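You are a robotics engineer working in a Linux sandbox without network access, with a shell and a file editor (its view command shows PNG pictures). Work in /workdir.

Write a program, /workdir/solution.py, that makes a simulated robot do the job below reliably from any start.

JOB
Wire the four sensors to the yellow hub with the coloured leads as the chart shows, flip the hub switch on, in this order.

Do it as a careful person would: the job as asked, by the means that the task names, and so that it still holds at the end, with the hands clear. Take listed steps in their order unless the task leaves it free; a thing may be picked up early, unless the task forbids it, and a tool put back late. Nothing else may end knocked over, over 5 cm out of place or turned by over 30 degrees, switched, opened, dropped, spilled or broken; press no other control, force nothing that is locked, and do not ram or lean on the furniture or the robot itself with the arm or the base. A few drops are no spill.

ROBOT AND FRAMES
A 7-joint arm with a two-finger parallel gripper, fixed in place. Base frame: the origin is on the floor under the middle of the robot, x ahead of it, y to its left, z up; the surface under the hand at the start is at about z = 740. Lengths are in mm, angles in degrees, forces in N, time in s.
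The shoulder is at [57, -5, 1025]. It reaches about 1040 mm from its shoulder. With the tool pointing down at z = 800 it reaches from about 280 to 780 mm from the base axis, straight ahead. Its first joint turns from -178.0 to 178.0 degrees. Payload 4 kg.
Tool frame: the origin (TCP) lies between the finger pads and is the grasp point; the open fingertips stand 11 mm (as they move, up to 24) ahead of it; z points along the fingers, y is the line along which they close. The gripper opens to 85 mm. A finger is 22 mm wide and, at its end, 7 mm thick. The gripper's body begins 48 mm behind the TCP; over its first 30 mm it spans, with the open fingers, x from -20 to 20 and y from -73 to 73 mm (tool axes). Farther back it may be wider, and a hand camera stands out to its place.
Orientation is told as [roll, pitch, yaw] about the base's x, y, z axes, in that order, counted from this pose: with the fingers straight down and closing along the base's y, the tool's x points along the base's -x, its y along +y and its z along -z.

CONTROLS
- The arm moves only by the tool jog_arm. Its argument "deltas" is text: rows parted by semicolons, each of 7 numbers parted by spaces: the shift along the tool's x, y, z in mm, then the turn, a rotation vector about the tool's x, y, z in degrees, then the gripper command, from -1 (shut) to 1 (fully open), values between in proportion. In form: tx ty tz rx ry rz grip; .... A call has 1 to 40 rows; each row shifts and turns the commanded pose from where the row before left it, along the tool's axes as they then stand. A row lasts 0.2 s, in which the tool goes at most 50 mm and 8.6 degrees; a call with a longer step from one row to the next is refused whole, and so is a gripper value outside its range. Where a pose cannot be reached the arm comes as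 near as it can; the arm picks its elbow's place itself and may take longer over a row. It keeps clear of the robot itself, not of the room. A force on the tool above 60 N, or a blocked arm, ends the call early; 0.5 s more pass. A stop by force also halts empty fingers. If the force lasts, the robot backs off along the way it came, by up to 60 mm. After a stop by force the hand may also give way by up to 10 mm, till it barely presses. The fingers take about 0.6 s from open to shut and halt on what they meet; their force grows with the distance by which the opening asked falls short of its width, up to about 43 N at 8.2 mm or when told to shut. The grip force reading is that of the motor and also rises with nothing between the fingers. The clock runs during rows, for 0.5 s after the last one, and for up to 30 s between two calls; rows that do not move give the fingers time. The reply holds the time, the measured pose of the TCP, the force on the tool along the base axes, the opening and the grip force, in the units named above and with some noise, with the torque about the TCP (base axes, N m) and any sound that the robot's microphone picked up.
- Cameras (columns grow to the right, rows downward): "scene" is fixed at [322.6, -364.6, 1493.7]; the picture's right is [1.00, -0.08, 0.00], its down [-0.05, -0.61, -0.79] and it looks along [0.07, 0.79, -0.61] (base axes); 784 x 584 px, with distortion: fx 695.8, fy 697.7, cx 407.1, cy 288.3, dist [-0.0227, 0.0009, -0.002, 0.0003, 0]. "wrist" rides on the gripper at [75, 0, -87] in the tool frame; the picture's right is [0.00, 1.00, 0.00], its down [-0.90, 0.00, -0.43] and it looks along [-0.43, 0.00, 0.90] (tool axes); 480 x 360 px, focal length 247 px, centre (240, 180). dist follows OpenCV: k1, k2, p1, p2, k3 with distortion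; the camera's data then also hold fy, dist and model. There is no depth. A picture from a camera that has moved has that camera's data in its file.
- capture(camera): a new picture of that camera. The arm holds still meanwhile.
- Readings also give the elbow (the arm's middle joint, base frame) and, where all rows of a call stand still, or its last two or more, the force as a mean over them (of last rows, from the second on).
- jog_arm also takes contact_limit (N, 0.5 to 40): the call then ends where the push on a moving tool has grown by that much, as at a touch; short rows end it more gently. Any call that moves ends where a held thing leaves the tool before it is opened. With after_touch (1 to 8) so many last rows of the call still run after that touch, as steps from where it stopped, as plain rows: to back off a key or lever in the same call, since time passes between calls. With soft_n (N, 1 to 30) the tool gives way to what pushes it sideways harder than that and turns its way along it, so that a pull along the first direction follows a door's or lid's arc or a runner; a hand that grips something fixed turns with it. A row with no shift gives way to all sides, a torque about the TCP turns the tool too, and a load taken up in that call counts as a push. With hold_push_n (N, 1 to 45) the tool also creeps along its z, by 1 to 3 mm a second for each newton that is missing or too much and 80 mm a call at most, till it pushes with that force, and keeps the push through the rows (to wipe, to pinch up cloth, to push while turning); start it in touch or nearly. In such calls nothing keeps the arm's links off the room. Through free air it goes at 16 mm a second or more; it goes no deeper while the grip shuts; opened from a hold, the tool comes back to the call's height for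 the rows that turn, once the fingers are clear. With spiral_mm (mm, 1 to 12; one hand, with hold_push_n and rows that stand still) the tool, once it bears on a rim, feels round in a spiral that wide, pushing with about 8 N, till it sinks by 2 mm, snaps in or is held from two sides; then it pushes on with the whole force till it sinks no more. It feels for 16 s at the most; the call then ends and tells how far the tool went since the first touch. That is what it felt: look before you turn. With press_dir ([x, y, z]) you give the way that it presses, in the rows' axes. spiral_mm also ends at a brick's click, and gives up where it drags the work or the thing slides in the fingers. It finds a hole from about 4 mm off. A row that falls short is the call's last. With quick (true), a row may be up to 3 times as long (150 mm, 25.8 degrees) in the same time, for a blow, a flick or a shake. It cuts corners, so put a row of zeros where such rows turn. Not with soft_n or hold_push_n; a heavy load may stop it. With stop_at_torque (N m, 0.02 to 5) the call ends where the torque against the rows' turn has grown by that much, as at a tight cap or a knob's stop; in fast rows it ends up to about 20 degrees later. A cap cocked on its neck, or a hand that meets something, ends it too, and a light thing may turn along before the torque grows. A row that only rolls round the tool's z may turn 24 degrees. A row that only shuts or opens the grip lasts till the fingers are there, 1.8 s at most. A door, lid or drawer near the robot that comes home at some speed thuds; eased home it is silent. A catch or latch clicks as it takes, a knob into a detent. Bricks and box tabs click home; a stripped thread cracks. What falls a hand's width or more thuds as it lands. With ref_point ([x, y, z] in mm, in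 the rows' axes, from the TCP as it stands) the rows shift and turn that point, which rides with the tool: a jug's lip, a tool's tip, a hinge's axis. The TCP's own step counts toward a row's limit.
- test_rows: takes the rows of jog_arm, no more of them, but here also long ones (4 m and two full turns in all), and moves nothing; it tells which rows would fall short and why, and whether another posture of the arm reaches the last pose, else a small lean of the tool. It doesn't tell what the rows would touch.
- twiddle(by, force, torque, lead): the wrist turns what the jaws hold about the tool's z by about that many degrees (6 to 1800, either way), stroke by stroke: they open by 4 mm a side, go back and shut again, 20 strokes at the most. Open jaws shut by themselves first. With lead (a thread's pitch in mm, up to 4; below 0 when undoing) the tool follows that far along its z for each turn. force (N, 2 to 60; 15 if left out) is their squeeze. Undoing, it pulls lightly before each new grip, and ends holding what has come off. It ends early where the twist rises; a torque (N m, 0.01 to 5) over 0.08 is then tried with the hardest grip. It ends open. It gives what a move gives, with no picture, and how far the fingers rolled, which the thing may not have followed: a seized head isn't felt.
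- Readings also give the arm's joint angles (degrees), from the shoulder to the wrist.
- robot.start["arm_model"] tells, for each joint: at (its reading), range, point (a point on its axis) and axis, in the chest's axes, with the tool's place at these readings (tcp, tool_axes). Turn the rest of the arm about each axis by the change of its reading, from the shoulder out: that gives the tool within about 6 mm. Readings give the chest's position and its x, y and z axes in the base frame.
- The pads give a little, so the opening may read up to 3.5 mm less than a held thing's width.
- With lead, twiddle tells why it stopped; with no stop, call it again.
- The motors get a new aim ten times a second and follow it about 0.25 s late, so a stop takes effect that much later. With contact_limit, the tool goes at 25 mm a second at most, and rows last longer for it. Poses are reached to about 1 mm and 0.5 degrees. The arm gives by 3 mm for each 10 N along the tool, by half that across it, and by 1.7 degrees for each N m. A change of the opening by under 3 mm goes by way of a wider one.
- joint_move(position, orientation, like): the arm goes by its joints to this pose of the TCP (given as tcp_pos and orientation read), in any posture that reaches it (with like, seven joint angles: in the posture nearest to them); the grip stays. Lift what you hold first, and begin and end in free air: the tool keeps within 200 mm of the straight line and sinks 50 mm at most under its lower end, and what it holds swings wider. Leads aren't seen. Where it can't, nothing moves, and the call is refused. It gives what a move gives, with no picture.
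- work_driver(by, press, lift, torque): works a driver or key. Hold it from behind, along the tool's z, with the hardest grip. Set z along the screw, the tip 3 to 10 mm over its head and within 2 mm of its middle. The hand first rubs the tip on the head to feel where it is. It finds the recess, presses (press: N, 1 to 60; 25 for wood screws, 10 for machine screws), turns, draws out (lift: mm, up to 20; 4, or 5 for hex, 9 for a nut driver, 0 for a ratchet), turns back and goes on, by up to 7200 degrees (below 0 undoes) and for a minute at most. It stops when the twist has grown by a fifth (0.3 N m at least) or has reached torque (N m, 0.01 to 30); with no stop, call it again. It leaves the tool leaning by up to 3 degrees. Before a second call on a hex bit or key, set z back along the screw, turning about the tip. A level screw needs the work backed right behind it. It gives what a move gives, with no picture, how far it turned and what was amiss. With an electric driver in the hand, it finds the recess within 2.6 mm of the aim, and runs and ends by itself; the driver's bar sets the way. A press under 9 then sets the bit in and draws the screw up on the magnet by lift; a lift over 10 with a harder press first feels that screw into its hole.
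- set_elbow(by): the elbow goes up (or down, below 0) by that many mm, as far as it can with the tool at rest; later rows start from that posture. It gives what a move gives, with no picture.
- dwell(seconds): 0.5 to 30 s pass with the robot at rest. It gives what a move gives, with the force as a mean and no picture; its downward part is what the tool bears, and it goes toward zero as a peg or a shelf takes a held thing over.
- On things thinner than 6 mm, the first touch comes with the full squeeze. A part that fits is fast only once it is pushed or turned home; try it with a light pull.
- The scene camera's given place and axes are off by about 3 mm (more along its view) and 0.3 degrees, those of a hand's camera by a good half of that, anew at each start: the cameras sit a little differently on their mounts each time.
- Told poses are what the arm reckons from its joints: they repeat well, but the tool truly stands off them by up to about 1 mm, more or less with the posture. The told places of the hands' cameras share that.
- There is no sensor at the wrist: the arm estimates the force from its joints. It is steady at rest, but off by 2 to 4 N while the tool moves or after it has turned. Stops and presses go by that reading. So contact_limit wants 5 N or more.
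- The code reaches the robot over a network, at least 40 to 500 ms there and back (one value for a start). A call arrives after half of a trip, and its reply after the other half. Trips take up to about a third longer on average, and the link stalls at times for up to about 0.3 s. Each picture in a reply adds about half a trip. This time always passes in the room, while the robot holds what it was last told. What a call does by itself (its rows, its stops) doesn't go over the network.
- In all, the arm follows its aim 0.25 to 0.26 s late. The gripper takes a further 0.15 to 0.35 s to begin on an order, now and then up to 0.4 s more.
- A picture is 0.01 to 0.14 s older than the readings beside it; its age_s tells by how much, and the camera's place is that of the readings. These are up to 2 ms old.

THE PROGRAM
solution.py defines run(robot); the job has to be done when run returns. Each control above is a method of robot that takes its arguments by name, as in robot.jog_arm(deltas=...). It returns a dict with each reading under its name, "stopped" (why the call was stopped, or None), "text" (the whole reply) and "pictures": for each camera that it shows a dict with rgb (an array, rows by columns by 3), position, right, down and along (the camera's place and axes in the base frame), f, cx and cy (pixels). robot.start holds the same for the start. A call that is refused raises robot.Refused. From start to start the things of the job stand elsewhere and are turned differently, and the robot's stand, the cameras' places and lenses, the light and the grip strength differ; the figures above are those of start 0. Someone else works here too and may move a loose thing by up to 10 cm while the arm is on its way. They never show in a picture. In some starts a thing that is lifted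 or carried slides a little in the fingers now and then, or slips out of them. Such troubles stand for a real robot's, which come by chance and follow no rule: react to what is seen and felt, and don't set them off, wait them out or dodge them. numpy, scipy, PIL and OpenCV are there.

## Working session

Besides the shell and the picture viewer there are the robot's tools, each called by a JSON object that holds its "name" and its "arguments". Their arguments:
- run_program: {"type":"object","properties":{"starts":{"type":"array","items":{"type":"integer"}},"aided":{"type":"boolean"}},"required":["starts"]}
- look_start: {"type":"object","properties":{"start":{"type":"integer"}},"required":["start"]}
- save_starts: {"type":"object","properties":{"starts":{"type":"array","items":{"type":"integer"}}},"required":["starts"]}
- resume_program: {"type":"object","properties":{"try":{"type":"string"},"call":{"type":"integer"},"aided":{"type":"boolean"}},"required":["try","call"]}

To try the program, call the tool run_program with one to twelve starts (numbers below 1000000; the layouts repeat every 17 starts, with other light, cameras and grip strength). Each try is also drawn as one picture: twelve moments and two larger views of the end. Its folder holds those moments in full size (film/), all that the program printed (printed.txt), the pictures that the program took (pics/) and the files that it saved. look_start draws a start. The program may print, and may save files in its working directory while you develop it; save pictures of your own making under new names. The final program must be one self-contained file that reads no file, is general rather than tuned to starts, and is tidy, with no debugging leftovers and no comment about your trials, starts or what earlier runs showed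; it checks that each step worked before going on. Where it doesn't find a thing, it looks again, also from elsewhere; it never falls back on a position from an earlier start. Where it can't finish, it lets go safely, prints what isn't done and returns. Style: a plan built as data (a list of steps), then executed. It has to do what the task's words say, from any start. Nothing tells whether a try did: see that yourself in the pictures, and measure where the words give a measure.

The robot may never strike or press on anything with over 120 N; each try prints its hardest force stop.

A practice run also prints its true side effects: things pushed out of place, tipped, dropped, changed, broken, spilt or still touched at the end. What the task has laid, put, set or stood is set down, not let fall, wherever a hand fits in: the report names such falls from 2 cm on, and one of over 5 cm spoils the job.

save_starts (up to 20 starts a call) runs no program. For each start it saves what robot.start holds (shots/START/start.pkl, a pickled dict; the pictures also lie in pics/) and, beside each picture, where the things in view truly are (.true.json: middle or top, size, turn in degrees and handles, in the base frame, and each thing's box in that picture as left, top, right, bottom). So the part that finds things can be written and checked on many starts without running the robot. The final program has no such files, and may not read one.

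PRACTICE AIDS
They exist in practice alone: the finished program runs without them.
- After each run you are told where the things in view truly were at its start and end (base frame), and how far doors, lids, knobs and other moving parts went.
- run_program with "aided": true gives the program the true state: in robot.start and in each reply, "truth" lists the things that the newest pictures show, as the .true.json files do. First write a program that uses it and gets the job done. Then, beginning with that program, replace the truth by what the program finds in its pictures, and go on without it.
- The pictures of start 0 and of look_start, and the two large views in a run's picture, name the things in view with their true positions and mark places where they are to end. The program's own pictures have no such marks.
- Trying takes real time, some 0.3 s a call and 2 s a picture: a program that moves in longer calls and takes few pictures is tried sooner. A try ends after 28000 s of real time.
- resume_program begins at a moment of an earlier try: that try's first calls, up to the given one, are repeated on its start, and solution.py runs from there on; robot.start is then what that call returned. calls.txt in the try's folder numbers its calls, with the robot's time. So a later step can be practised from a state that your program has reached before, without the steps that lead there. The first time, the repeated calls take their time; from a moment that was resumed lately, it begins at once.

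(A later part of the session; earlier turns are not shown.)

{"name": "run_program", "arguments": {"starts": [20070,548561,665524,316389,218983,404184,555765,746209,515777,238696,547608,739853]}}

```text
start 20070: the program ran to its end; ended at 461 s after 284 calls; force stops 0; side effects: none; picture: runs/051_start20070/film.png
truly, at the start (base frame, mm): yellow lead middle [350.0, 170.0, 744.0]; yellow plug middle [481.0, 208.0, 747.0], turned -82.0 degrees; yellow plug middle [472.0, 161.0, 747.0], turned -85.0 degrees; black lead middle [363.0, -109.0, 743.0]; black plug middle [482.0, -55.0, 747.0], turned -77.0 degrees; black plug middle [494.0, -107.0, 747.0], turned -77.0 degrees; orange lead middle [371.0, -224.0, 743.0]; orange plug middle [498.0, -193.0, 747.0], turned -88.0 degrees; orange plug middle [500.0, -247.0, 747.0], turned -88.0 degrees; blue lead middle [391.0, 79.0, 743.0]; blue plug middle [517.0, 42.0, 747.0], turned -117.0 degrees; blue plug middle [491.0, -6.0, 747.0], turned -119.0 degrees; hub switch middle [592.0, 0.0, 831.0], turned to 0.0 degrees (shut 0.0, open 90.0); wiring chart middle [792.0, 16.0, 873.0], turned -87.0 degrees
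truly, at the end (base frame, mm): yellow lead middle [430.0, 130.0, 762.0]; yellow plug middle [549.0, 235.0, 785.0], turned -90.0 degrees; yellow plug middle [549.0, 20.0, 785.0], turned -90.0 degrees; black lead middle [434.0, -53.0, 760.0]; black plug middle [549.0, 60.0, 785.0], turned -90.0 degrees; black plug middle [549.0, -179.0, 785.0], turned -91.0 degrees; orange lead middle [424.0, -170.0, 762.0]; orange plug middle [549.0, -100.0, 786.0], turned -90.0 degrees; orange plug middle [549.0, -235.0, 785.0], turned -90.0 degrees; blue lead middle [433.0, 60.0, 762.0]; blue plug middle [549.0, 180.0, 785.0], turned -90.0 degrees; blue plug middle [549.0, -60.0, 785.0], turned -90.0 degrees; hub switch middle [592.0, 0.0, 831.0], turned to 90.0 degrees (shut 0.0, open 90.0); wiring chart middle [792.0, 16.0, 873.0], turned -87.0 degrees
truly, parts that move: hub switch turns from 0 (shut) to 90 (open) degrees: 0 at the start, 0 to 90 on the way, 90 at the end
The chart shows yellow: LOW to 3, blue: MID to 5, black: HIGH to 2, orange: TOP to 6
Done: the sensors are wired as the chart shows and the hub is switched on.

start 548561: the program ran to its end; ended at 442 s after 271 calls; force stops 0; side effects: none; picture: runs/051_start548561/film.png
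truly, at the start (base frame, mm): yellow lead middle [301.0, 48.0, 744.0]; yellow plug middle [400.0, 134.0, 747.0], turned -61.0 degrees; yellow plug middle [426.0, 86.0, 747.0], turned -62.0 degrees; black lead middle [342.0, -169.0, 743.0]; black plug middle [467.0, -132.0, 747.0], turned -86.0 degrees; black plug middle [471.0, -186.0, 747.0], turned -86.0 degrees; orange lead middle [415.0, -298.0, 743.0]; orange plug middle [541.0, -262.0, 747.0], turned -86.0 degrees; orange plug middle [545.0, -316.0, 747.0], turned -86.0 degrees; blue lead middle [391.0, 21.0, 743.0]; blue plug middle [519.0, 45.0, 747.0], turned -91.0 degrees; blue plug middle [518.0, -9.0, 747.0], turned -91.0 degrees; hub switch middle [592.0, -50.0, 831.0], turned to 0.0 degrees (shut 0.0, open 90.0); valve middle [400.0, 470.0, 752.0], turned 90.0 degrees; split valve middle [570.0, 470.0, 752.0], turned 90.0 degrees; pump body middle [470.0, 600.0, 819.0], turned -90.0 degrees
truly, at the end (base frame, mm): yellow lead middle [430.0, 80.0, 762.0]; yellow plug middle [549.0, 185.0, 785.0], turned -90.0 degrees; yellow plug middle [549.0, -30.0, 785.0], turned -90.0 degrees; black lead middle [433.0, -110.0, 763.0]; black plug middle [549.0, 10.0, 785.0], turned -90.0 degrees; black plug middle [549.0, -230.0, 785.0], turned -90.0 degrees; orange lead middle [424.0, -214.0, 762.0]; orange plug middle [549.0, -150.0, 785.0], turned -90.0 degrees; orange plug middle [549.0, -285.0, 785.0], turned -90.0 degrees; blue lead middle [434.0, 9.0, 761.0]; blue plug middle [549.0, 130.0, 785.0], turned -90.0 degrees; blue plug middle [549.0, -110.0, 785.0], turned -90.0 degrees; hub switch middle [592.0, -50.0, 831.0], turned to 89.9 degrees (shut 0.0, open 90.0); wiring chart middle [800.0,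 -108.0, 873.0], turned -93.0 degrees
truly, parts that move: hub switch turns from 0 (shut) to 90 (open) degrees: 0 at the start, 0 to 89.9 on the way, 89.9 at the end
The chart shows yellow: LOW to 3, blue: MID to 5, black: HIGH to 2, orange: TOP to 6
Done: the sensors are wired as the chart shows and the hub is switched on.

start 665524: the program ran to its end; ended at 525 s after 307 calls; force stops 0; side effects: none; picture: runs/051_start665524/film.png
truly, at the start (base frame, mm): yellow lead middle [167.0, 503.0, 743.0]; yellow plug middle [267.0, 588.0, 747.0], turned -62.0 degrees; yellow plug middle [293.0, 540.0, 747.0], turned -62.0 degrees; black lead middle [354.0, 211.0, 743.0]; black plug middle [421.0, 323.0, 747.0], turned -43.0 degrees; black plug middle [460.0, 287.0, 747.0], turned -43.0 degrees; orange lead middle [475.0, 117.0, 743.0]; orange plug middle [493.0, 246.0, 747.0], turned -20.0 degrees; orange plug middle [544.0, 228.0, 747.0], turned -20.0 degrees; blue lead middle [210.0, 380.0, 743.0]; blue plug middle [324.0, 444.0, 747.0], turned -72.0 degrees; blue plug middle [340.0, 393.0, 747.0], turned -72.0 degrees; hub switch middle [489.0, 419.0, 831.0], turned to 0.0 degrees (shut 0.0, open 90.0); wiring chart middle [626.0, 583.0, 873.0], turned -44.0 degrees
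truly, at the end (base frame, mm): yellow lead middle [286.0, 393.0, 762.0]; yellow plug middle [293.0, 554.0, 785.0], turned -45.0 degrees; yellow plug middle [445.0, 402.0, 785.0], turned -45.0 degrees; black lead middle [418.0, 266.0, 762.0]; black plug middle [416.0, 430.0, 785.0], turned -45.0 degrees; black plug middle [586.0, 261.0, 785.0], turned -45.0 degrees; orange lead middle [493.0, 178.0, 761.0]; orange plug middle [529.0, 317.0, 785.0], turned -45.0 degrees; orange plug middle [625.0, 222.0, 785.0], turned -45.0 degrees; blue lead middle [336.0, 348.0, 762.0]; blue plug middle [331.0, 515.0, 785.0], turned -45.0 degrees; blue plug middle [501.0, 346.0, 785.0], turned -45.0 degrees; hub switch middle [489.0, 419.0, 831.0], turned to 89.7 degrees (shut 0.0, open 90.0); wiring chart middle [626.0, 583.0, 873.0], turned -44.0 degrees
truly, parts that move: hub switch turns from 0 (shut) to 90 (open) degrees: 0 at the start, 0 to 89.8 on the way, 89.7 at the end
The chart shows yellow: LOW to 3, blue: MID to 5, black: HIGH to 2, orange: TOP to 6
Done: the sensors are wired as the chart shows and the hub is switched on.

start 316389: the program ran to its end; ended at 548 s after 296 calls; force stops 0; side effects: none; picture: runs/051_start316389/film.png
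truly, at the start (base frame, mm): yellow lead middle [131.0, 532.0, 743.0]; yellow plug middle [243.0, 599.0, 747.0], turned -71.0 degrees; yellow plug middle [261.0, 548.0, 747.0], turned -71.0 degrees; black lead middle [361.0, 262.0, 744.0]; black plug middle [411.0, 383.0, 747.0], turned -36.0 degrees; black plug middle [455.0, 351.0, 747.0], turned -36.0 degrees; orange lead middle [334.0, 127.0, 743.0]; orange plug middle [390.0, 245.0, 747.0], turned -37.0 degrees; orange plug middle [433.0, 213.0, 747.0], turned -37.0 degrees; blue lead middle [257.0, 355.0, 743.0]; blue plug middle [280.0, 483.0, 747.0], turned -22.0 degrees; blue plug middle [330.0, 463.0, 747.0], turned -22.0 degrees; hub switch middle [419.0, 489.0, 831.0], turned to 0.0 degrees (shut 0.0, open 90.0)
truly, at the end (base frame, mm): yellow lead middle [212.0, 467.0, 762.0]; yellow plug middle [222.0, 625.0, 785.0], turned -45.0 degrees; yellow plug middle [374.0, 473.0, 785.0], turned -45.0 degrees; black lead middle [348.0, 335.0, 763.0]; black plug middle [346.0, 501.0, 785.0], turned -45.0 degrees; black plug middle [515.0, 332.0, 785.0], turned -46.0 degrees; orange lead middle [421.0, 250.0, 762.0]; orange plug middle [459.0, 388.0, 785.0], turned -45.0 degrees; orange plug middle [554.0, 293.0, 785.0], turned -45.0 degrees; blue lead middle [263.0, 421.0, 760.0]; blue plug middle [261.0, 586.0, 785.0], turned -45.0 degrees; blue plug middle [430.0, 416.0, 785.0], turned -46.0 degrees; hub switch middle [419.0, 489.0, 831.0], turned to 90.0 degrees (shut 0.0, open 90.0)
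truly, parts that move: hub switch turns from 0 (shut) to 90 (open) degrees: 0 at the start, 0 to 90 on the way, 90 at the end
The chart shows yellow: LOW to 3, blue: MID to 5, black: HIGH to 2, orange: TOP to 6
Done: the sensors are wired as the chart shows and the hub is switched on.

start 218983: the program ran to its end; ended at 451 s after 284 calls; force stops 0; side effects: none; picture: runs/051_start218983/film.png
truly, at the start (base frame, mm): yellow lead middle [163.0, 441.0, 743.0]; yellow plug middle [219.0, 559.0, 747.0], turned -37.0 degrees; yellow plug middle [262.0, 526.0, 747.0], turned -37.0 degrees; black lead middle [343.0, 233.0, 743.0]; black plug middle [428.0, 332.0, 747.0], turned -52.0 degrees; black plug middle [461.0, 290.0, 747.0], turned -52.0 degrees; orange lead middle [513.0, 101.0, 743.0]; orange plug middle [519.0, 232.0, 747.0], turned -15.0 degrees; orange plug middle [572.0, 218.0, 747.0], turned -15.0 degrees; blue lead middle [272.0, 243.0, 744.0]; blue plug middle [292.0, 371.0, 747.0], turned -20.0 degrees; blue plug middle [339.0, 355.0, 747.0], turned -21.0 degrees; hub switch middle [454.0, 454.0, 831.0], turned to 0.0 degrees (shut 0.0, open 90.0)
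truly, at the end (base frame, mm): yellow lead middle [256.0, 424.0, 762.0]; yellow plug middle [257.0, 589.0, 785.0], turned -45.0 degrees; yellow plug middle [409.0, 438.0, 785.0], turned -45.0 degrees; black lead middle [385.0, 299.0, 761.0]; black plug middle [381.0, 466.0, 785.0], turned -44.0 degrees; black plug middle [551.0, 296.0, 785.0], turned -45.0 degrees; orange lead middle [451.0, 219.0, 762.0]; orange plug middle [494.0, 353.0, 785.0], turned -45.0 degrees; orange plug middle [590.0, 257.0, 785.0], turned -45.0 degrees; blue lead middle [294.0, 401.0, 764.0]; blue plug middle [296.0, 550.0, 786.0], turned -45.0 degrees; blue plug middle [466.0, 381.0, 785.0], turned -46.0 degrees; hub switch middle [454.0, 454.0, 831.0], turned to 90.0 degrees (shut 0.0, open 90.0); wiring chart middle [550.0, 643.0, 873.0], turned -45.0 degrees
truly, parts that move: hub switch turns from 0 (shut) to 90 (open) degrees: 0 at the start, 0 to 90 on the way, 90 at the end
The chart shows yellow: LOW to 3, blue: MID to 5, black: HIGH to 2, orange: TOP to 6
Done: the sensors are wired as the chart shows and the hub is switched on.

start 404184: the program ran to its end; ended at 472 s after 296 calls; force stops 0; side effects: none; picture: runs/051_start404184/film.png
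truly, at the start (base frame, mm): yellow lead middle [155.0, 450.0, 743.0]; yellow plug middle [246.0, 543.0, 747.0], turned -56.0 degrees; yellow plug middle [277.0, 499.0, 747.0], turned -57.0 degrees; black lead middle [420.0, 347.0, 743.0]; black plug middle [466.0, 469.0, 747.0], turned -32.0 degrees; black plug middle [511.0, 440.0, 747.0], turned -32.0 degrees; orange lead middle [459.0, 204.0, 743.0]; orange plug middle [523.0, 318.0, 747.0], turned -41.0 degrees; orange plug middle [564.0, 282.0, 747.0], turned -41.0 degrees; blue lead middle [273.0, 475.0, 743.0]; blue plug middle [373.0, 559.0, 747.0], turned -62.0 degrees; blue plug middle [399.0, 511.0, 747.0], turned -62.0 degrees; hub switch middle [525.0, 525.0, 831.0], turned to 0.0 degrees (shut 0.0, open 90.0)
truly, at the end (base frame, mm): yellow lead middle [318.0, 502.0, 762.0]; yellow plug middle [328.0, 660.0, 785.0], turned -45.0 degrees; yellow plug middle [480.0, 508.0, 786.0], turned -45.0 degrees; black lead middle [455.0, 370.0, 763.0]; black plug middle [452.0, 536.0, 785.0], turned -45.0 degrees; black plug middle [621.0, 367.0, 785.0], turned -45.0 degrees; orange lead middle [517.0, 296.0, 761.0]; orange plug middle [565.0, 423.0, 785.0], turned -45.0 degrees; orange plug middle [660.0, 328.0, 785.0], turned -45.0 degrees; blue lead middle [371.0, 454.0, 761.0]; blue plug middle [367.0, 621.0, 785.0], turned -45.0 degrees; blue plug middle [536.0, 452.0, 785.0], turned -45.0 degrees; hub switch middle [525.0, 525.0, 831.0], turned to 90.0 degrees (shut 0.0, open 90.0); wiring chart middle [665.0, 665.0, 873.0], turned -44.0 degrees
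truly, parts that move: hub switch turns from 0 (shut) to 90 (open) degrees: 0 at the start, 0 to 90 on the way, 90 at the end
The chart shows yellow: LOW to 3, blue: MID to 5, black: HIGH to 2, orange: TOP to 6
Done: the sensors are wired as the chart shows and the hub is switched on.

start 555765: the program ran to its end; ended at 628 s after 353 calls; force stops 0; side effects: none; picture: runs/051_start555765/film.png
truly, at the start (base frame, mm): yellow lead middle [131.0, 556.0, 743.0]; yellow plug middle [238.0, 632.0, 747.0], turned -66.0 degrees; yellow plug middle [260.0, 582.0, 747.0], turned -66.0 degrees; black lead middle [302.0, 220.0, 743.0]; black plug middle [353.0, 324.0, 747.0], turned -45.0 degrees; black plug middle [424.0, 302.0, 747.0], turned -50.0 degrees; orange lead middle [493.0, 93.0, 743.0]; orange plug middle [510.0, 222.0, 747.0], turned -19.0 degrees; orange plug middle [561.0, 205.0, 747.0], turned -19.0 degrees; blue lead middle [266.0, 351.0, 743.0]; blue plug middle [328.0, 460.0, 747.0], turned -38.0 degrees; blue plug middle [372.0, 434.0, 747.0], turned -44.0 degrees; hub switch middle [454.0, 454.0, 831.0], turned to 0.0 degrees (shut 0.0, open 90.0)
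truly, at the end (base frame, mm): yellow lead middle [250.0, 428.0, 762.0]; yellow plug middle [257.0, 589.0, 785.0], turned -45.0 degrees; yellow plug middle [409.0, 438.0, 785.0], turned -45.0 degrees; black lead middle [384.0, 300.0, 761.0]; black plug middle [381.0, 466.0, 785.0], turned -44.0 degrees; black plug middle [551.0, 296.0, 785.0], turned -45.0 degrees; orange lead middle [451.0, 219.0, 762.0]; orange plug middle [494.0, 353.0, 785.0], turned -45.0 degrees; orange plug middle [589.0, 257.0, 785.0], turned -45.0 degrees; blue lead middle [300.0, 383.0, 762.0]; blue plug middle [296.0, 551.0, 785.0], turned -45.0 degrees; blue plug middle [466.0, 381.0, 785.0], turned -45.0 degrees; hub switch middle [454.0, 454.0, 831.0], turned to 89.9 degrees (shut 0.0, open 90.0); wiring chart middle [578.0, 622.0, 873.0], turned -48.0 degrees
truly, parts that move: hub switch turns from 0 (shut) to 90 (open) degrees: 0 at the start, 0 to 90 on the way, 89.9 at the end
The chart shows yellow: LOW to 3, blue: MID to 5, black: HIGH to 2, orange: TOP to 6
Done: the sensors are wired as the chart shows and the hub is switched on.

start 746209: the program ran to its end; ended at 613 s after 382 calls; force stops 0; side effects: none; picture: runs/051_start746209/film.png
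truly, at the start (base frame, mm): yellow lead middle [243.0, 539.0, 743.0]; yellow plug middle [332.0, 636.0, 747.0], turned -54.0 degrees; yellow plug middle [363.0, 592.0, 747.0], turned -54.0 degrees; black lead middle [432.0, 269.0, 743.0]; black plug middle [491.0, 386.0, 747.0], turned -39.0 degrees; black plug middle [533.0, 352.0, 747.0], turned -39.0 degrees; orange lead middle [622.0, 207.0, 743.0]; orange plug middle [643.0, 336.0, 747.0], turned -21.0 degrees; orange plug middle [694.0, 317.0, 747.0], turned -21.0 degrees; blue lead middle [350.0, 374.0, 743.0]; blue plug middle [409.0, 491.0, 747.0], turned -39.0 degrees; blue plug middle [451.0, 457.0, 747.0], turned -39.0 degrees; hub switch middle [525.0, 525.0, 831.0], turned to 0.0 degrees (shut 0.0, open 90.0)
truly, at the end (base frame, mm): yellow lead middle [320.0, 500.0, 760.0]; yellow plug middle [328.0, 660.0, 785.0], turned -45.0 degrees; yellow plug middle [480.0, 508.0, 785.0], turned -46.0 degrees; black lead middle [444.0, 391.0, 764.0]; black plug middle [452.0, 536.0, 785.0], turned -44.0 degrees; black plug middle [621.0, 367.0, 785.0], turned -45.0 degrees; orange lead middle [528.0, 283.0, 766.0]; orange plug middle [565.0, 423.0, 785.0], turned -45.0 degrees; orange plug middle [660.0, 328.0, 785.0], turned -45.0 degrees; blue lead middle [399.0, 441.0, 764.0]; blue plug middle [367.0, 621.0, 785.0], turned -44.0 degrees; blue plug middle [537.0, 452.0, 785.0], turned -45.0 degrees; hub switch middle [525.0, 525.0, 831.0], turned to 90.0 degrees (shut 0.0, open 90.0); wiring chart middle [673.0, 656.0, 873.0], turned -45.0 degrees
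truly, parts that move: hub switch turns from 0 (shut) to 90 (open) degrees: 0 at the start, 0 to 90 on the way, 90 at the end
The chart shows yellow: LOW to 3, blue: MID to 5, black: HIGH to 2, orange: TOP to 6
Done: the sensors are wired as the chart shows and the hub is switched on.

start 515777: the program ran to its end; ended at 550 s after 293 calls; force stops 0; side effects: none; picture: runs/051_start515777/film.png
truly, at the start (base frame, mm): yellow lead middle [158.0, 466.0, 743.0]; yellow plug middle [261.0, 546.0, 747.0], turned -64.0 degrees; yellow plug middle [285.0, 497.0, 747.0], turned -64.0 degrees; black lead middle [313.0, 282.0, 743.0]; black plug middle [408.0, 372.0, 747.0], turned -58.0 degrees; black plug middle [436.0, 326.0, 747.0], turned -58.0 degrees; orange lead middle [397.0, 151.0, 743.0]; orange plug middle [450.0, 271.0, 747.0], turned -36.0 degrees; orange plug middle [494.0, 239.0, 747.0], turned -36.0 degrees; blue lead middle [356.0, 344.0, 748.0]; blue plug middle [371.0, 473.0, 747.0], turned -17.0 degrees; blue plug middle [422.0, 457.0, 747.0], turned -17.0 degrees; hub switch middle [489.0, 489.0, 831.0], turned to 0.0 degrees (shut 0.0, open 90.0)
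truly, at the end (base frame, mm): yellow lead middle [284.0, 465.0, 762.0]; yellow plug middle [293.0, 625.0, 785.0], turned -45.0 degrees; yellow plug middle [445.0, 473.0, 785.0], turned -45.0 degrees; black lead middle [428.0, 328.0, 761.0]; black plug middle [416.0, 501.0, 785.0], turned -44.0 degrees; black plug middle [586.0, 331.0, 785.0], turned -45.0 degrees; orange lead middle [491.0, 250.0, 761.0]; orange plug middle [529.0, 388.0, 785.0], turned -45.0 degrees; orange plug middle [625.0, 292.0, 785.0], turned -45.0 degrees; blue lead middle [336.0, 419.0, 764.0]; blue plug middle [331.0, 586.0, 785.0], turned -45.0 degrees; blue plug middle [501.0, 416.0, 785.0], turned -45.0 degrees; hub switch middle [489.0, 489.0, 831.0], turned to 90.0 degrees (shut 0.0, open 90.0); wiring chart middle [656.0, 618.0, 873.0], turned -48.0 degrees
truly, parts that move: hub switch turns from 0 (shut) to 90 (open) degrees: 0 at the start, 0 to 90 on the way, 90 at the end
The chart shows yellow: LOW to 3, blue: MID to 5, black: HIGH to 2, orange: TOP to 6
Done: the sensors are wired as the chart shows and the hub is switched on.

start 238696: the program ran to its end; ended at 613 s after 337 calls; force stops 0; side effects: none; picture: runs/051_start238696/film.png
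truly, at the start (base frame, mm): yellow lead middle [196.0, 366.0, 744.0]; yellow plug middle [227.0, 493.0, 747.0], turned -25.0 degrees; yellow plug middle [276.0, 470.0, 747.0], turned -26.0 degrees; black lead middle [356.0, 322.0, 743.0]; black plug middle [469.0, 387.0, 747.0], turned -72.0 degrees; black plug middle [486.0, 336.0, 747.0], turned -72.0 degrees; orange lead middle [504.0, 180.0, 743.0]; orange plug middle [565.0, 296.0, 747.0], turned -40.0 degrees; orange plug middle [607.0, 261.0, 747.0], turned -40.0 degrees; blue lead middle [251.0, 391.0, 743.0]; blue plug middle [351.0, 476.0, 747.0], turned -62.0 degrees; blue plug middle [376.0, 428.0, 747.0], turned -62.0 degrees; hub switch middle [489.0, 489.0, 831.0], turned to 0.0 degrees (shut 0.0, open 90.0)
truly, at the end (base frame, mm): yellow lead middle [286.0, 464.0, 762.0]; yellow plug middle [293.0, 625.0, 785.0], turned -45.0 degrees; yellow plug middle [445.0, 473.0, 785.0], turned -45.0 degrees; black lead middle [410.0, 350.0, 760.0]; black plug middle [416.0, 501.0, 785.0], turned -44.0 degrees; black plug middle [586.0, 332.0, 785.0], turned -45.0 degrees; orange lead middle [483.0, 260.0, 760.0]; orange plug middle [529.0, 388.0, 785.0], turned -45.0 degrees; orange plug middle [625.0, 293.0, 785.0], turned -45.0 degrees; blue lead middle [355.0, 408.0, 763.0]; blue plug middle [331.0, 586.0, 785.0], turned -45.0 degrees; blue plug middle [501.0, 416.0, 785.0], turned -45.0 degrees; hub switch middle [489.0, 489.0, 831.0], turned to 89.9 degrees (shut 0.0, open 90.0); wiring chart middle [659.0, 617.0, 873.0], turned -47.0 degrees
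truly, parts that move: hub switch turns from 0 (shut) to 90 (open) degrees: 0 at the start, 0 to 89.9 on the way, 89.9 at the end
The chart shows yellow: LOW to 3, blue: MID to 5, black: HIGH to 2, orange: TOP to 6
Done: the sensors are wired as the chart shows and the hub is switched on.

start 547608: the program ran to its end; ended at 577 s after 336 calls; force stops 0; side effects: none; picture: runs/051_start547608/film.png
truly, at the start (base frame, mm): yellow lead middle [192.0, 512.0, 743.0]; yellow plug middle [234.0, 629.0, 747.0], turned -40.0 degrees; yellow plug middle [295.0, 605.0, 747.0], turned -35.0 degrees; black lead middle [365.0, 224.0, 743.0]; black plug middle [393.0, 352.0, 747.0], turned -24.0 degrees; black plug middle [441.0, 329.0, 747.0], turned -30.0 degrees; orange lead middle [394.0, 253.0, 745.0]; orange plug middle [513.0, 307.0, 747.0], turned -79.0 degrees; orange plug middle [525.0, 254.0, 747.0], turned -76.0 degrees; blue lead middle [206.0, 483.0, 745.0]; blue plug middle [329.0, 530.0, 747.0], turned -79.0 degrees; blue plug middle [336.0, 477.0, 747.0], turned -78.0 degrees; hub switch middle [489.0, 489.0, 831.0], turned to 0.0 degrees (shut 0.0, open 90.0)
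truly, at the end (base frame, mm): yellow lead middle [287.0, 463.0, 761.0]; yellow plug middle [292.0, 625.0, 785.0], turned -45.0 degrees; yellow plug middle [444.0, 473.0, 785.0], turned -45.0 degrees; black lead middle [419.0, 336.0, 761.0]; black plug middle [416.0, 501.0, 785.0], turned -44.0 degrees; black plug middle [586.0, 331.0, 785.0], turned -45.0 degrees; orange lead middle [485.0, 257.0, 760.0]; orange plug middle [529.0, 388.0, 784.0], turned -45.0 degrees; orange plug middle [625.0, 292.0, 785.0], turned -45.0 degrees; blue lead middle [353.0, 443.0, 774.0]; blue plug middle [331.0, 586.0, 785.0], turned 135.0 degrees; blue plug middle [501.0, 416.0, 786.0], turned 135.0 degrees; hub switch middle [489.0, 489.0, 831.0], turned to 89.9 degrees (shut 0.0, open 90.0); wiring chart middle [638.0, 625.0, 873.0], turned -48.0 degrees
truly, parts that move: hub switch turns from 0 (shut) to 90 (open) degrees: 0 at the start, 0 to 89.9 on the way, 89.9 at the end
The chart shows yellow: LOW to 3, blue: MID to 5, black: HIGH to 2, orange: TOP to 6
Done: the sensors are wired as the chart shows and the hub is switched on.

start 739853: the program ran to its end; ended at 505 s after 318 calls; force stops 0; side effects: none; picture: runs/051_start739853/film.png
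truly, at the start (base frame, mm): yellow lead middle [209.0, 326.0, 743.0]; yellow plug middle [239.0, 454.0, 747.0], turned -25.0 degrees; yellow plug middle [288.0, 431.0, 747.0], turned -25.0 degrees; black lead middle [415.0, 126.0, 744.0]; black plug middle [422.0, 257.0, 747.0], turned -15.0 degrees; black plug middle [474.0, 243.0, 747.0], turned -15.0 degrees; orange lead middle [516.0, 25.0, 743.0]; orange plug middle [551.0, 151.0, 747.0], turned -27.0 degrees; orange plug middle [599.0, 127.0, 747.0], turned -27.0 degrees; blue lead middle [386.0, 218.0, 743.0]; blue plug middle [419.0, 345.0, 747.0], turned -26.0 degrees; blue plug middle [467.0, 321.0, 747.0], turned -26.0 degrees; hub switch middle [525.0, 383.0, 831.0], turned to 0.0 degrees (shut 0.0, open 90.0)
truly, at the end (base frame, mm): yellow lead middle [322.0, 357.0, 761.0]; yellow plug middle [328.0, 519.0, 785.0], turned -45.0 degrees; yellow plug middle [480.0, 367.0, 785.0], turned -45.0 degrees; black lead middle [455.0, 227.0, 764.0]; black plug middle [452.0, 395.0, 785.0], turned -45.0 degrees; black plug middle [621.0, 225.0, 785.0], turned -45.0 degrees; orange lead middle [526.0, 144.0, 761.0]; orange plug middle [565.0, 282.0, 785.0], turned -45.0 degrees; orange plug middle [660.0, 186.0, 785.0], turned -45.0 degrees; blue lead middle [369.0, 314.0, 760.0]; blue plug middle [367.0, 479.0, 785.0], turned -43.0 degrees; blue plug middle [537.0, 310.0, 785.0], turned -45.0 degrees; hub switch middle [525.0, 383.0, 831.0], turned to 90.0 degrees (shut 0.0, open 90.0); wiring chart middle [706.0, 491.0, 873.0], turned -47.0 degrees
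truly, parts that move: hub switch turns from 0 (shut) to 90 (open) degrees: 0 at the start, 0 to 90 on the way, 90 at the end
The chart shows yellow: LOW to 3, blue: MID to 5, black: HIGH to 2, orange: TOP to 6
Done: the sensors are wired as the chart shows and the hub is switched on.
```

```bash
cd /workdir && md5sum solution.py solution_v10_clean.py && wc -l solution.py && ls runs | tail -15 && ls runs/051_start547608 && python -c "import ast,sys; ast.parse(open('solution.py').read()); print('ok')" && grep -n -i -E "truth|open\(|pickle|imwrite|debug" solution.py | head
```

```text
2e33bea5943735d8ef434de132ab4c35  solution.py
2e33bea5943735d8ef434de132ab4c35  solution_v10_clean.py
1306 solution.py
050_start304529
050_start700014
050_start948253
051_start20070
051_start218983
051_start238696
051_start316389
051_start404184
051_start515777
051_start547608
051_start548561
051_start555765
051_start665524
051_start739853
051_start746209
calls.txt
film
film.png
pics
printed.txt
solution.py
ok
```

View /workdir/runs/051_start547608/film.png

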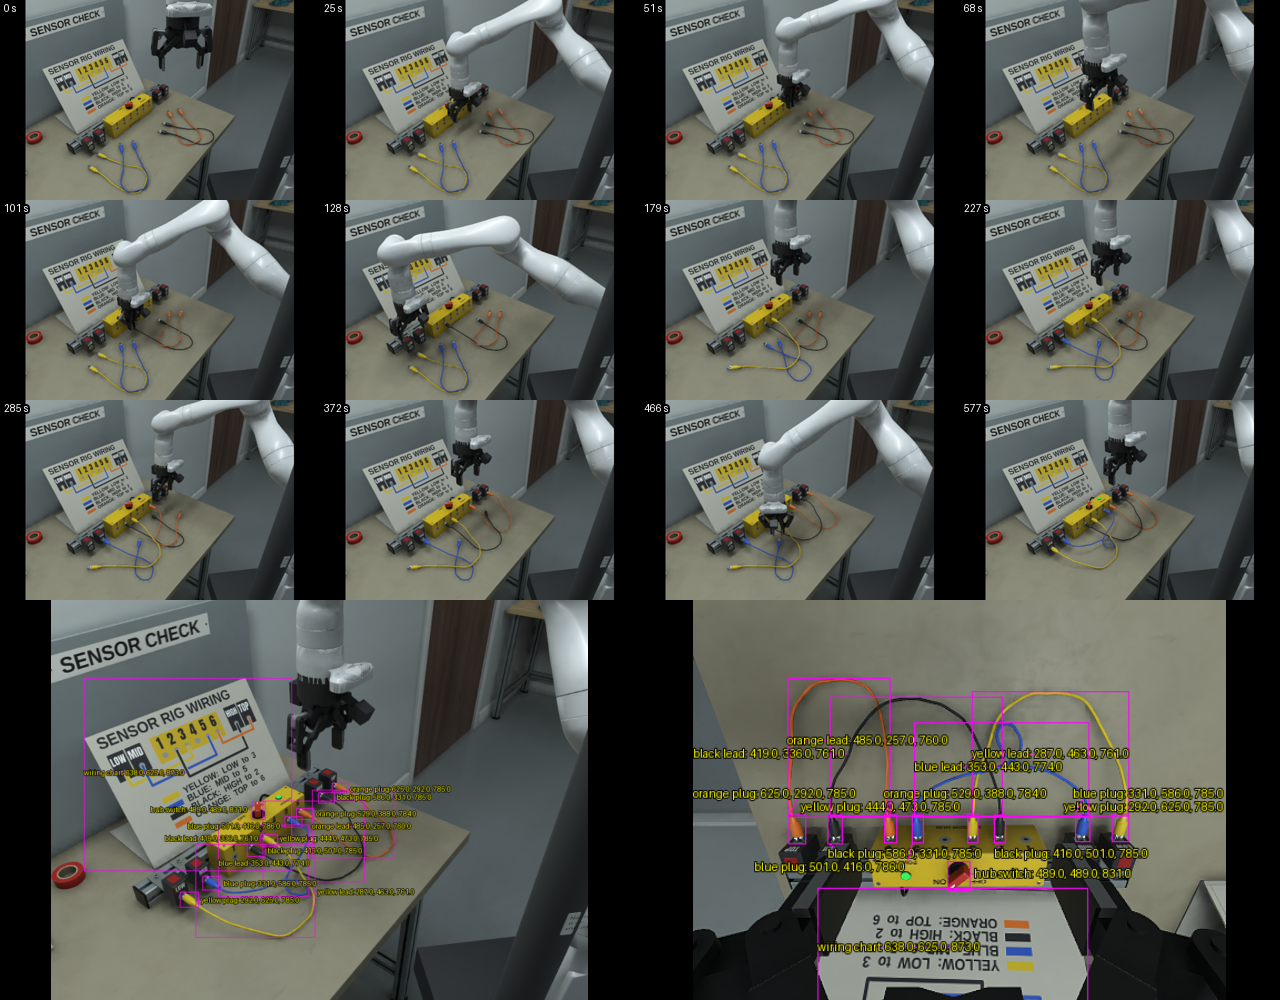

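```bash
cd /workdir && md5sum runs/051_start*/solution.py | awk '{print $1}' | sort | uniq -c; for d in runs/051_start*; do echo "== $d"; tail -n 4 $d/printed.txt; done
```

```text
     12 2e33bea5943735d8ef434de132ab4c35
== runs/051_start20070
The chart shows yellow: LOW to 3, blue: MID to 5, black: HIGH to 2, orange: TOP to 6
Done: the sensors are wired as the chart shows and the hub is switched on.
== runs/051_start218983
The chart shows yellow: LOW to 3, blue: MID to 5, black: HIGH to 2, orange: TOP to 6
Done: the sensors are wired as the chart shows and the hub is switched on.
== runs/051_start238696
The chart shows yellow: LOW to 3, blue: MID to 5, black: HIGH to 2, orange: TOP to 6
Done: the sensors are wired as the chart shows and the hub is switched on.
== runs/051_start316389
The chart shows yellow: LOW to 3, blue: MID to 5, black: HIGH to 2, orange: TOP to 6
Done: the sensors are wired as the chart shows and the hub is switched on.
== runs/051_start404184
The chart shows yellow: LOW to 3, blue: MID to 5, black: HIGH to 2, orange: TOP to 6
Done: the sensors are wired as the chart shows and the hub is switched on.
== runs/051_start515777
The chart shows yellow: LOW to 3, blue: MID to 5, black: HIGH to 2, orange: TOP to 6
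Done: the sensors are wired as the chart shows and the hub is switched on.
== runs/051_start547608
The chart shows yellow: LOW to 3, blue: MID to 5, black: HIGH to 2, orange: TOP to 6
Done: the sensors are wired as the chart shows and the hub is switched on.
== runs/051_start548561
The chart shows yellow: LOW to 3, blue: MID to 5, black: HIGH to 2, orange: TOP to 6
Done: the sensors are wired as the chart shows and the hub is switched on.
== runs/051_start555765
The chart shows yellow: LOW to 3, blue: MID to 5, black: HIGH to 2, orange: TOP to 6
Done: the sensors are wired as the chart shows and the hub is switched on.
== runs/051_start665524
The chart shows yellow: LOW to 3, blue: MID to 5, black: HIGH to 2, orange: TOP to 6
Done: the sensors are wired as the chart shows and the hub is switched on.
== runs/051_start739853
The chart shows yellow: LOW to 3, blue: MID to 5, black: HIGH to 2, orange: TOP to 6
Done: the sensors are wired as the chart shows and the hub is switched on.
== runs/051_start746209
The chart shows yellow: LOW to 3, blue: MID to 5, black: HIGH to 2, orange: TOP to 6
Done: the sensors are wired as the chart shows and the hub is switched on.
```

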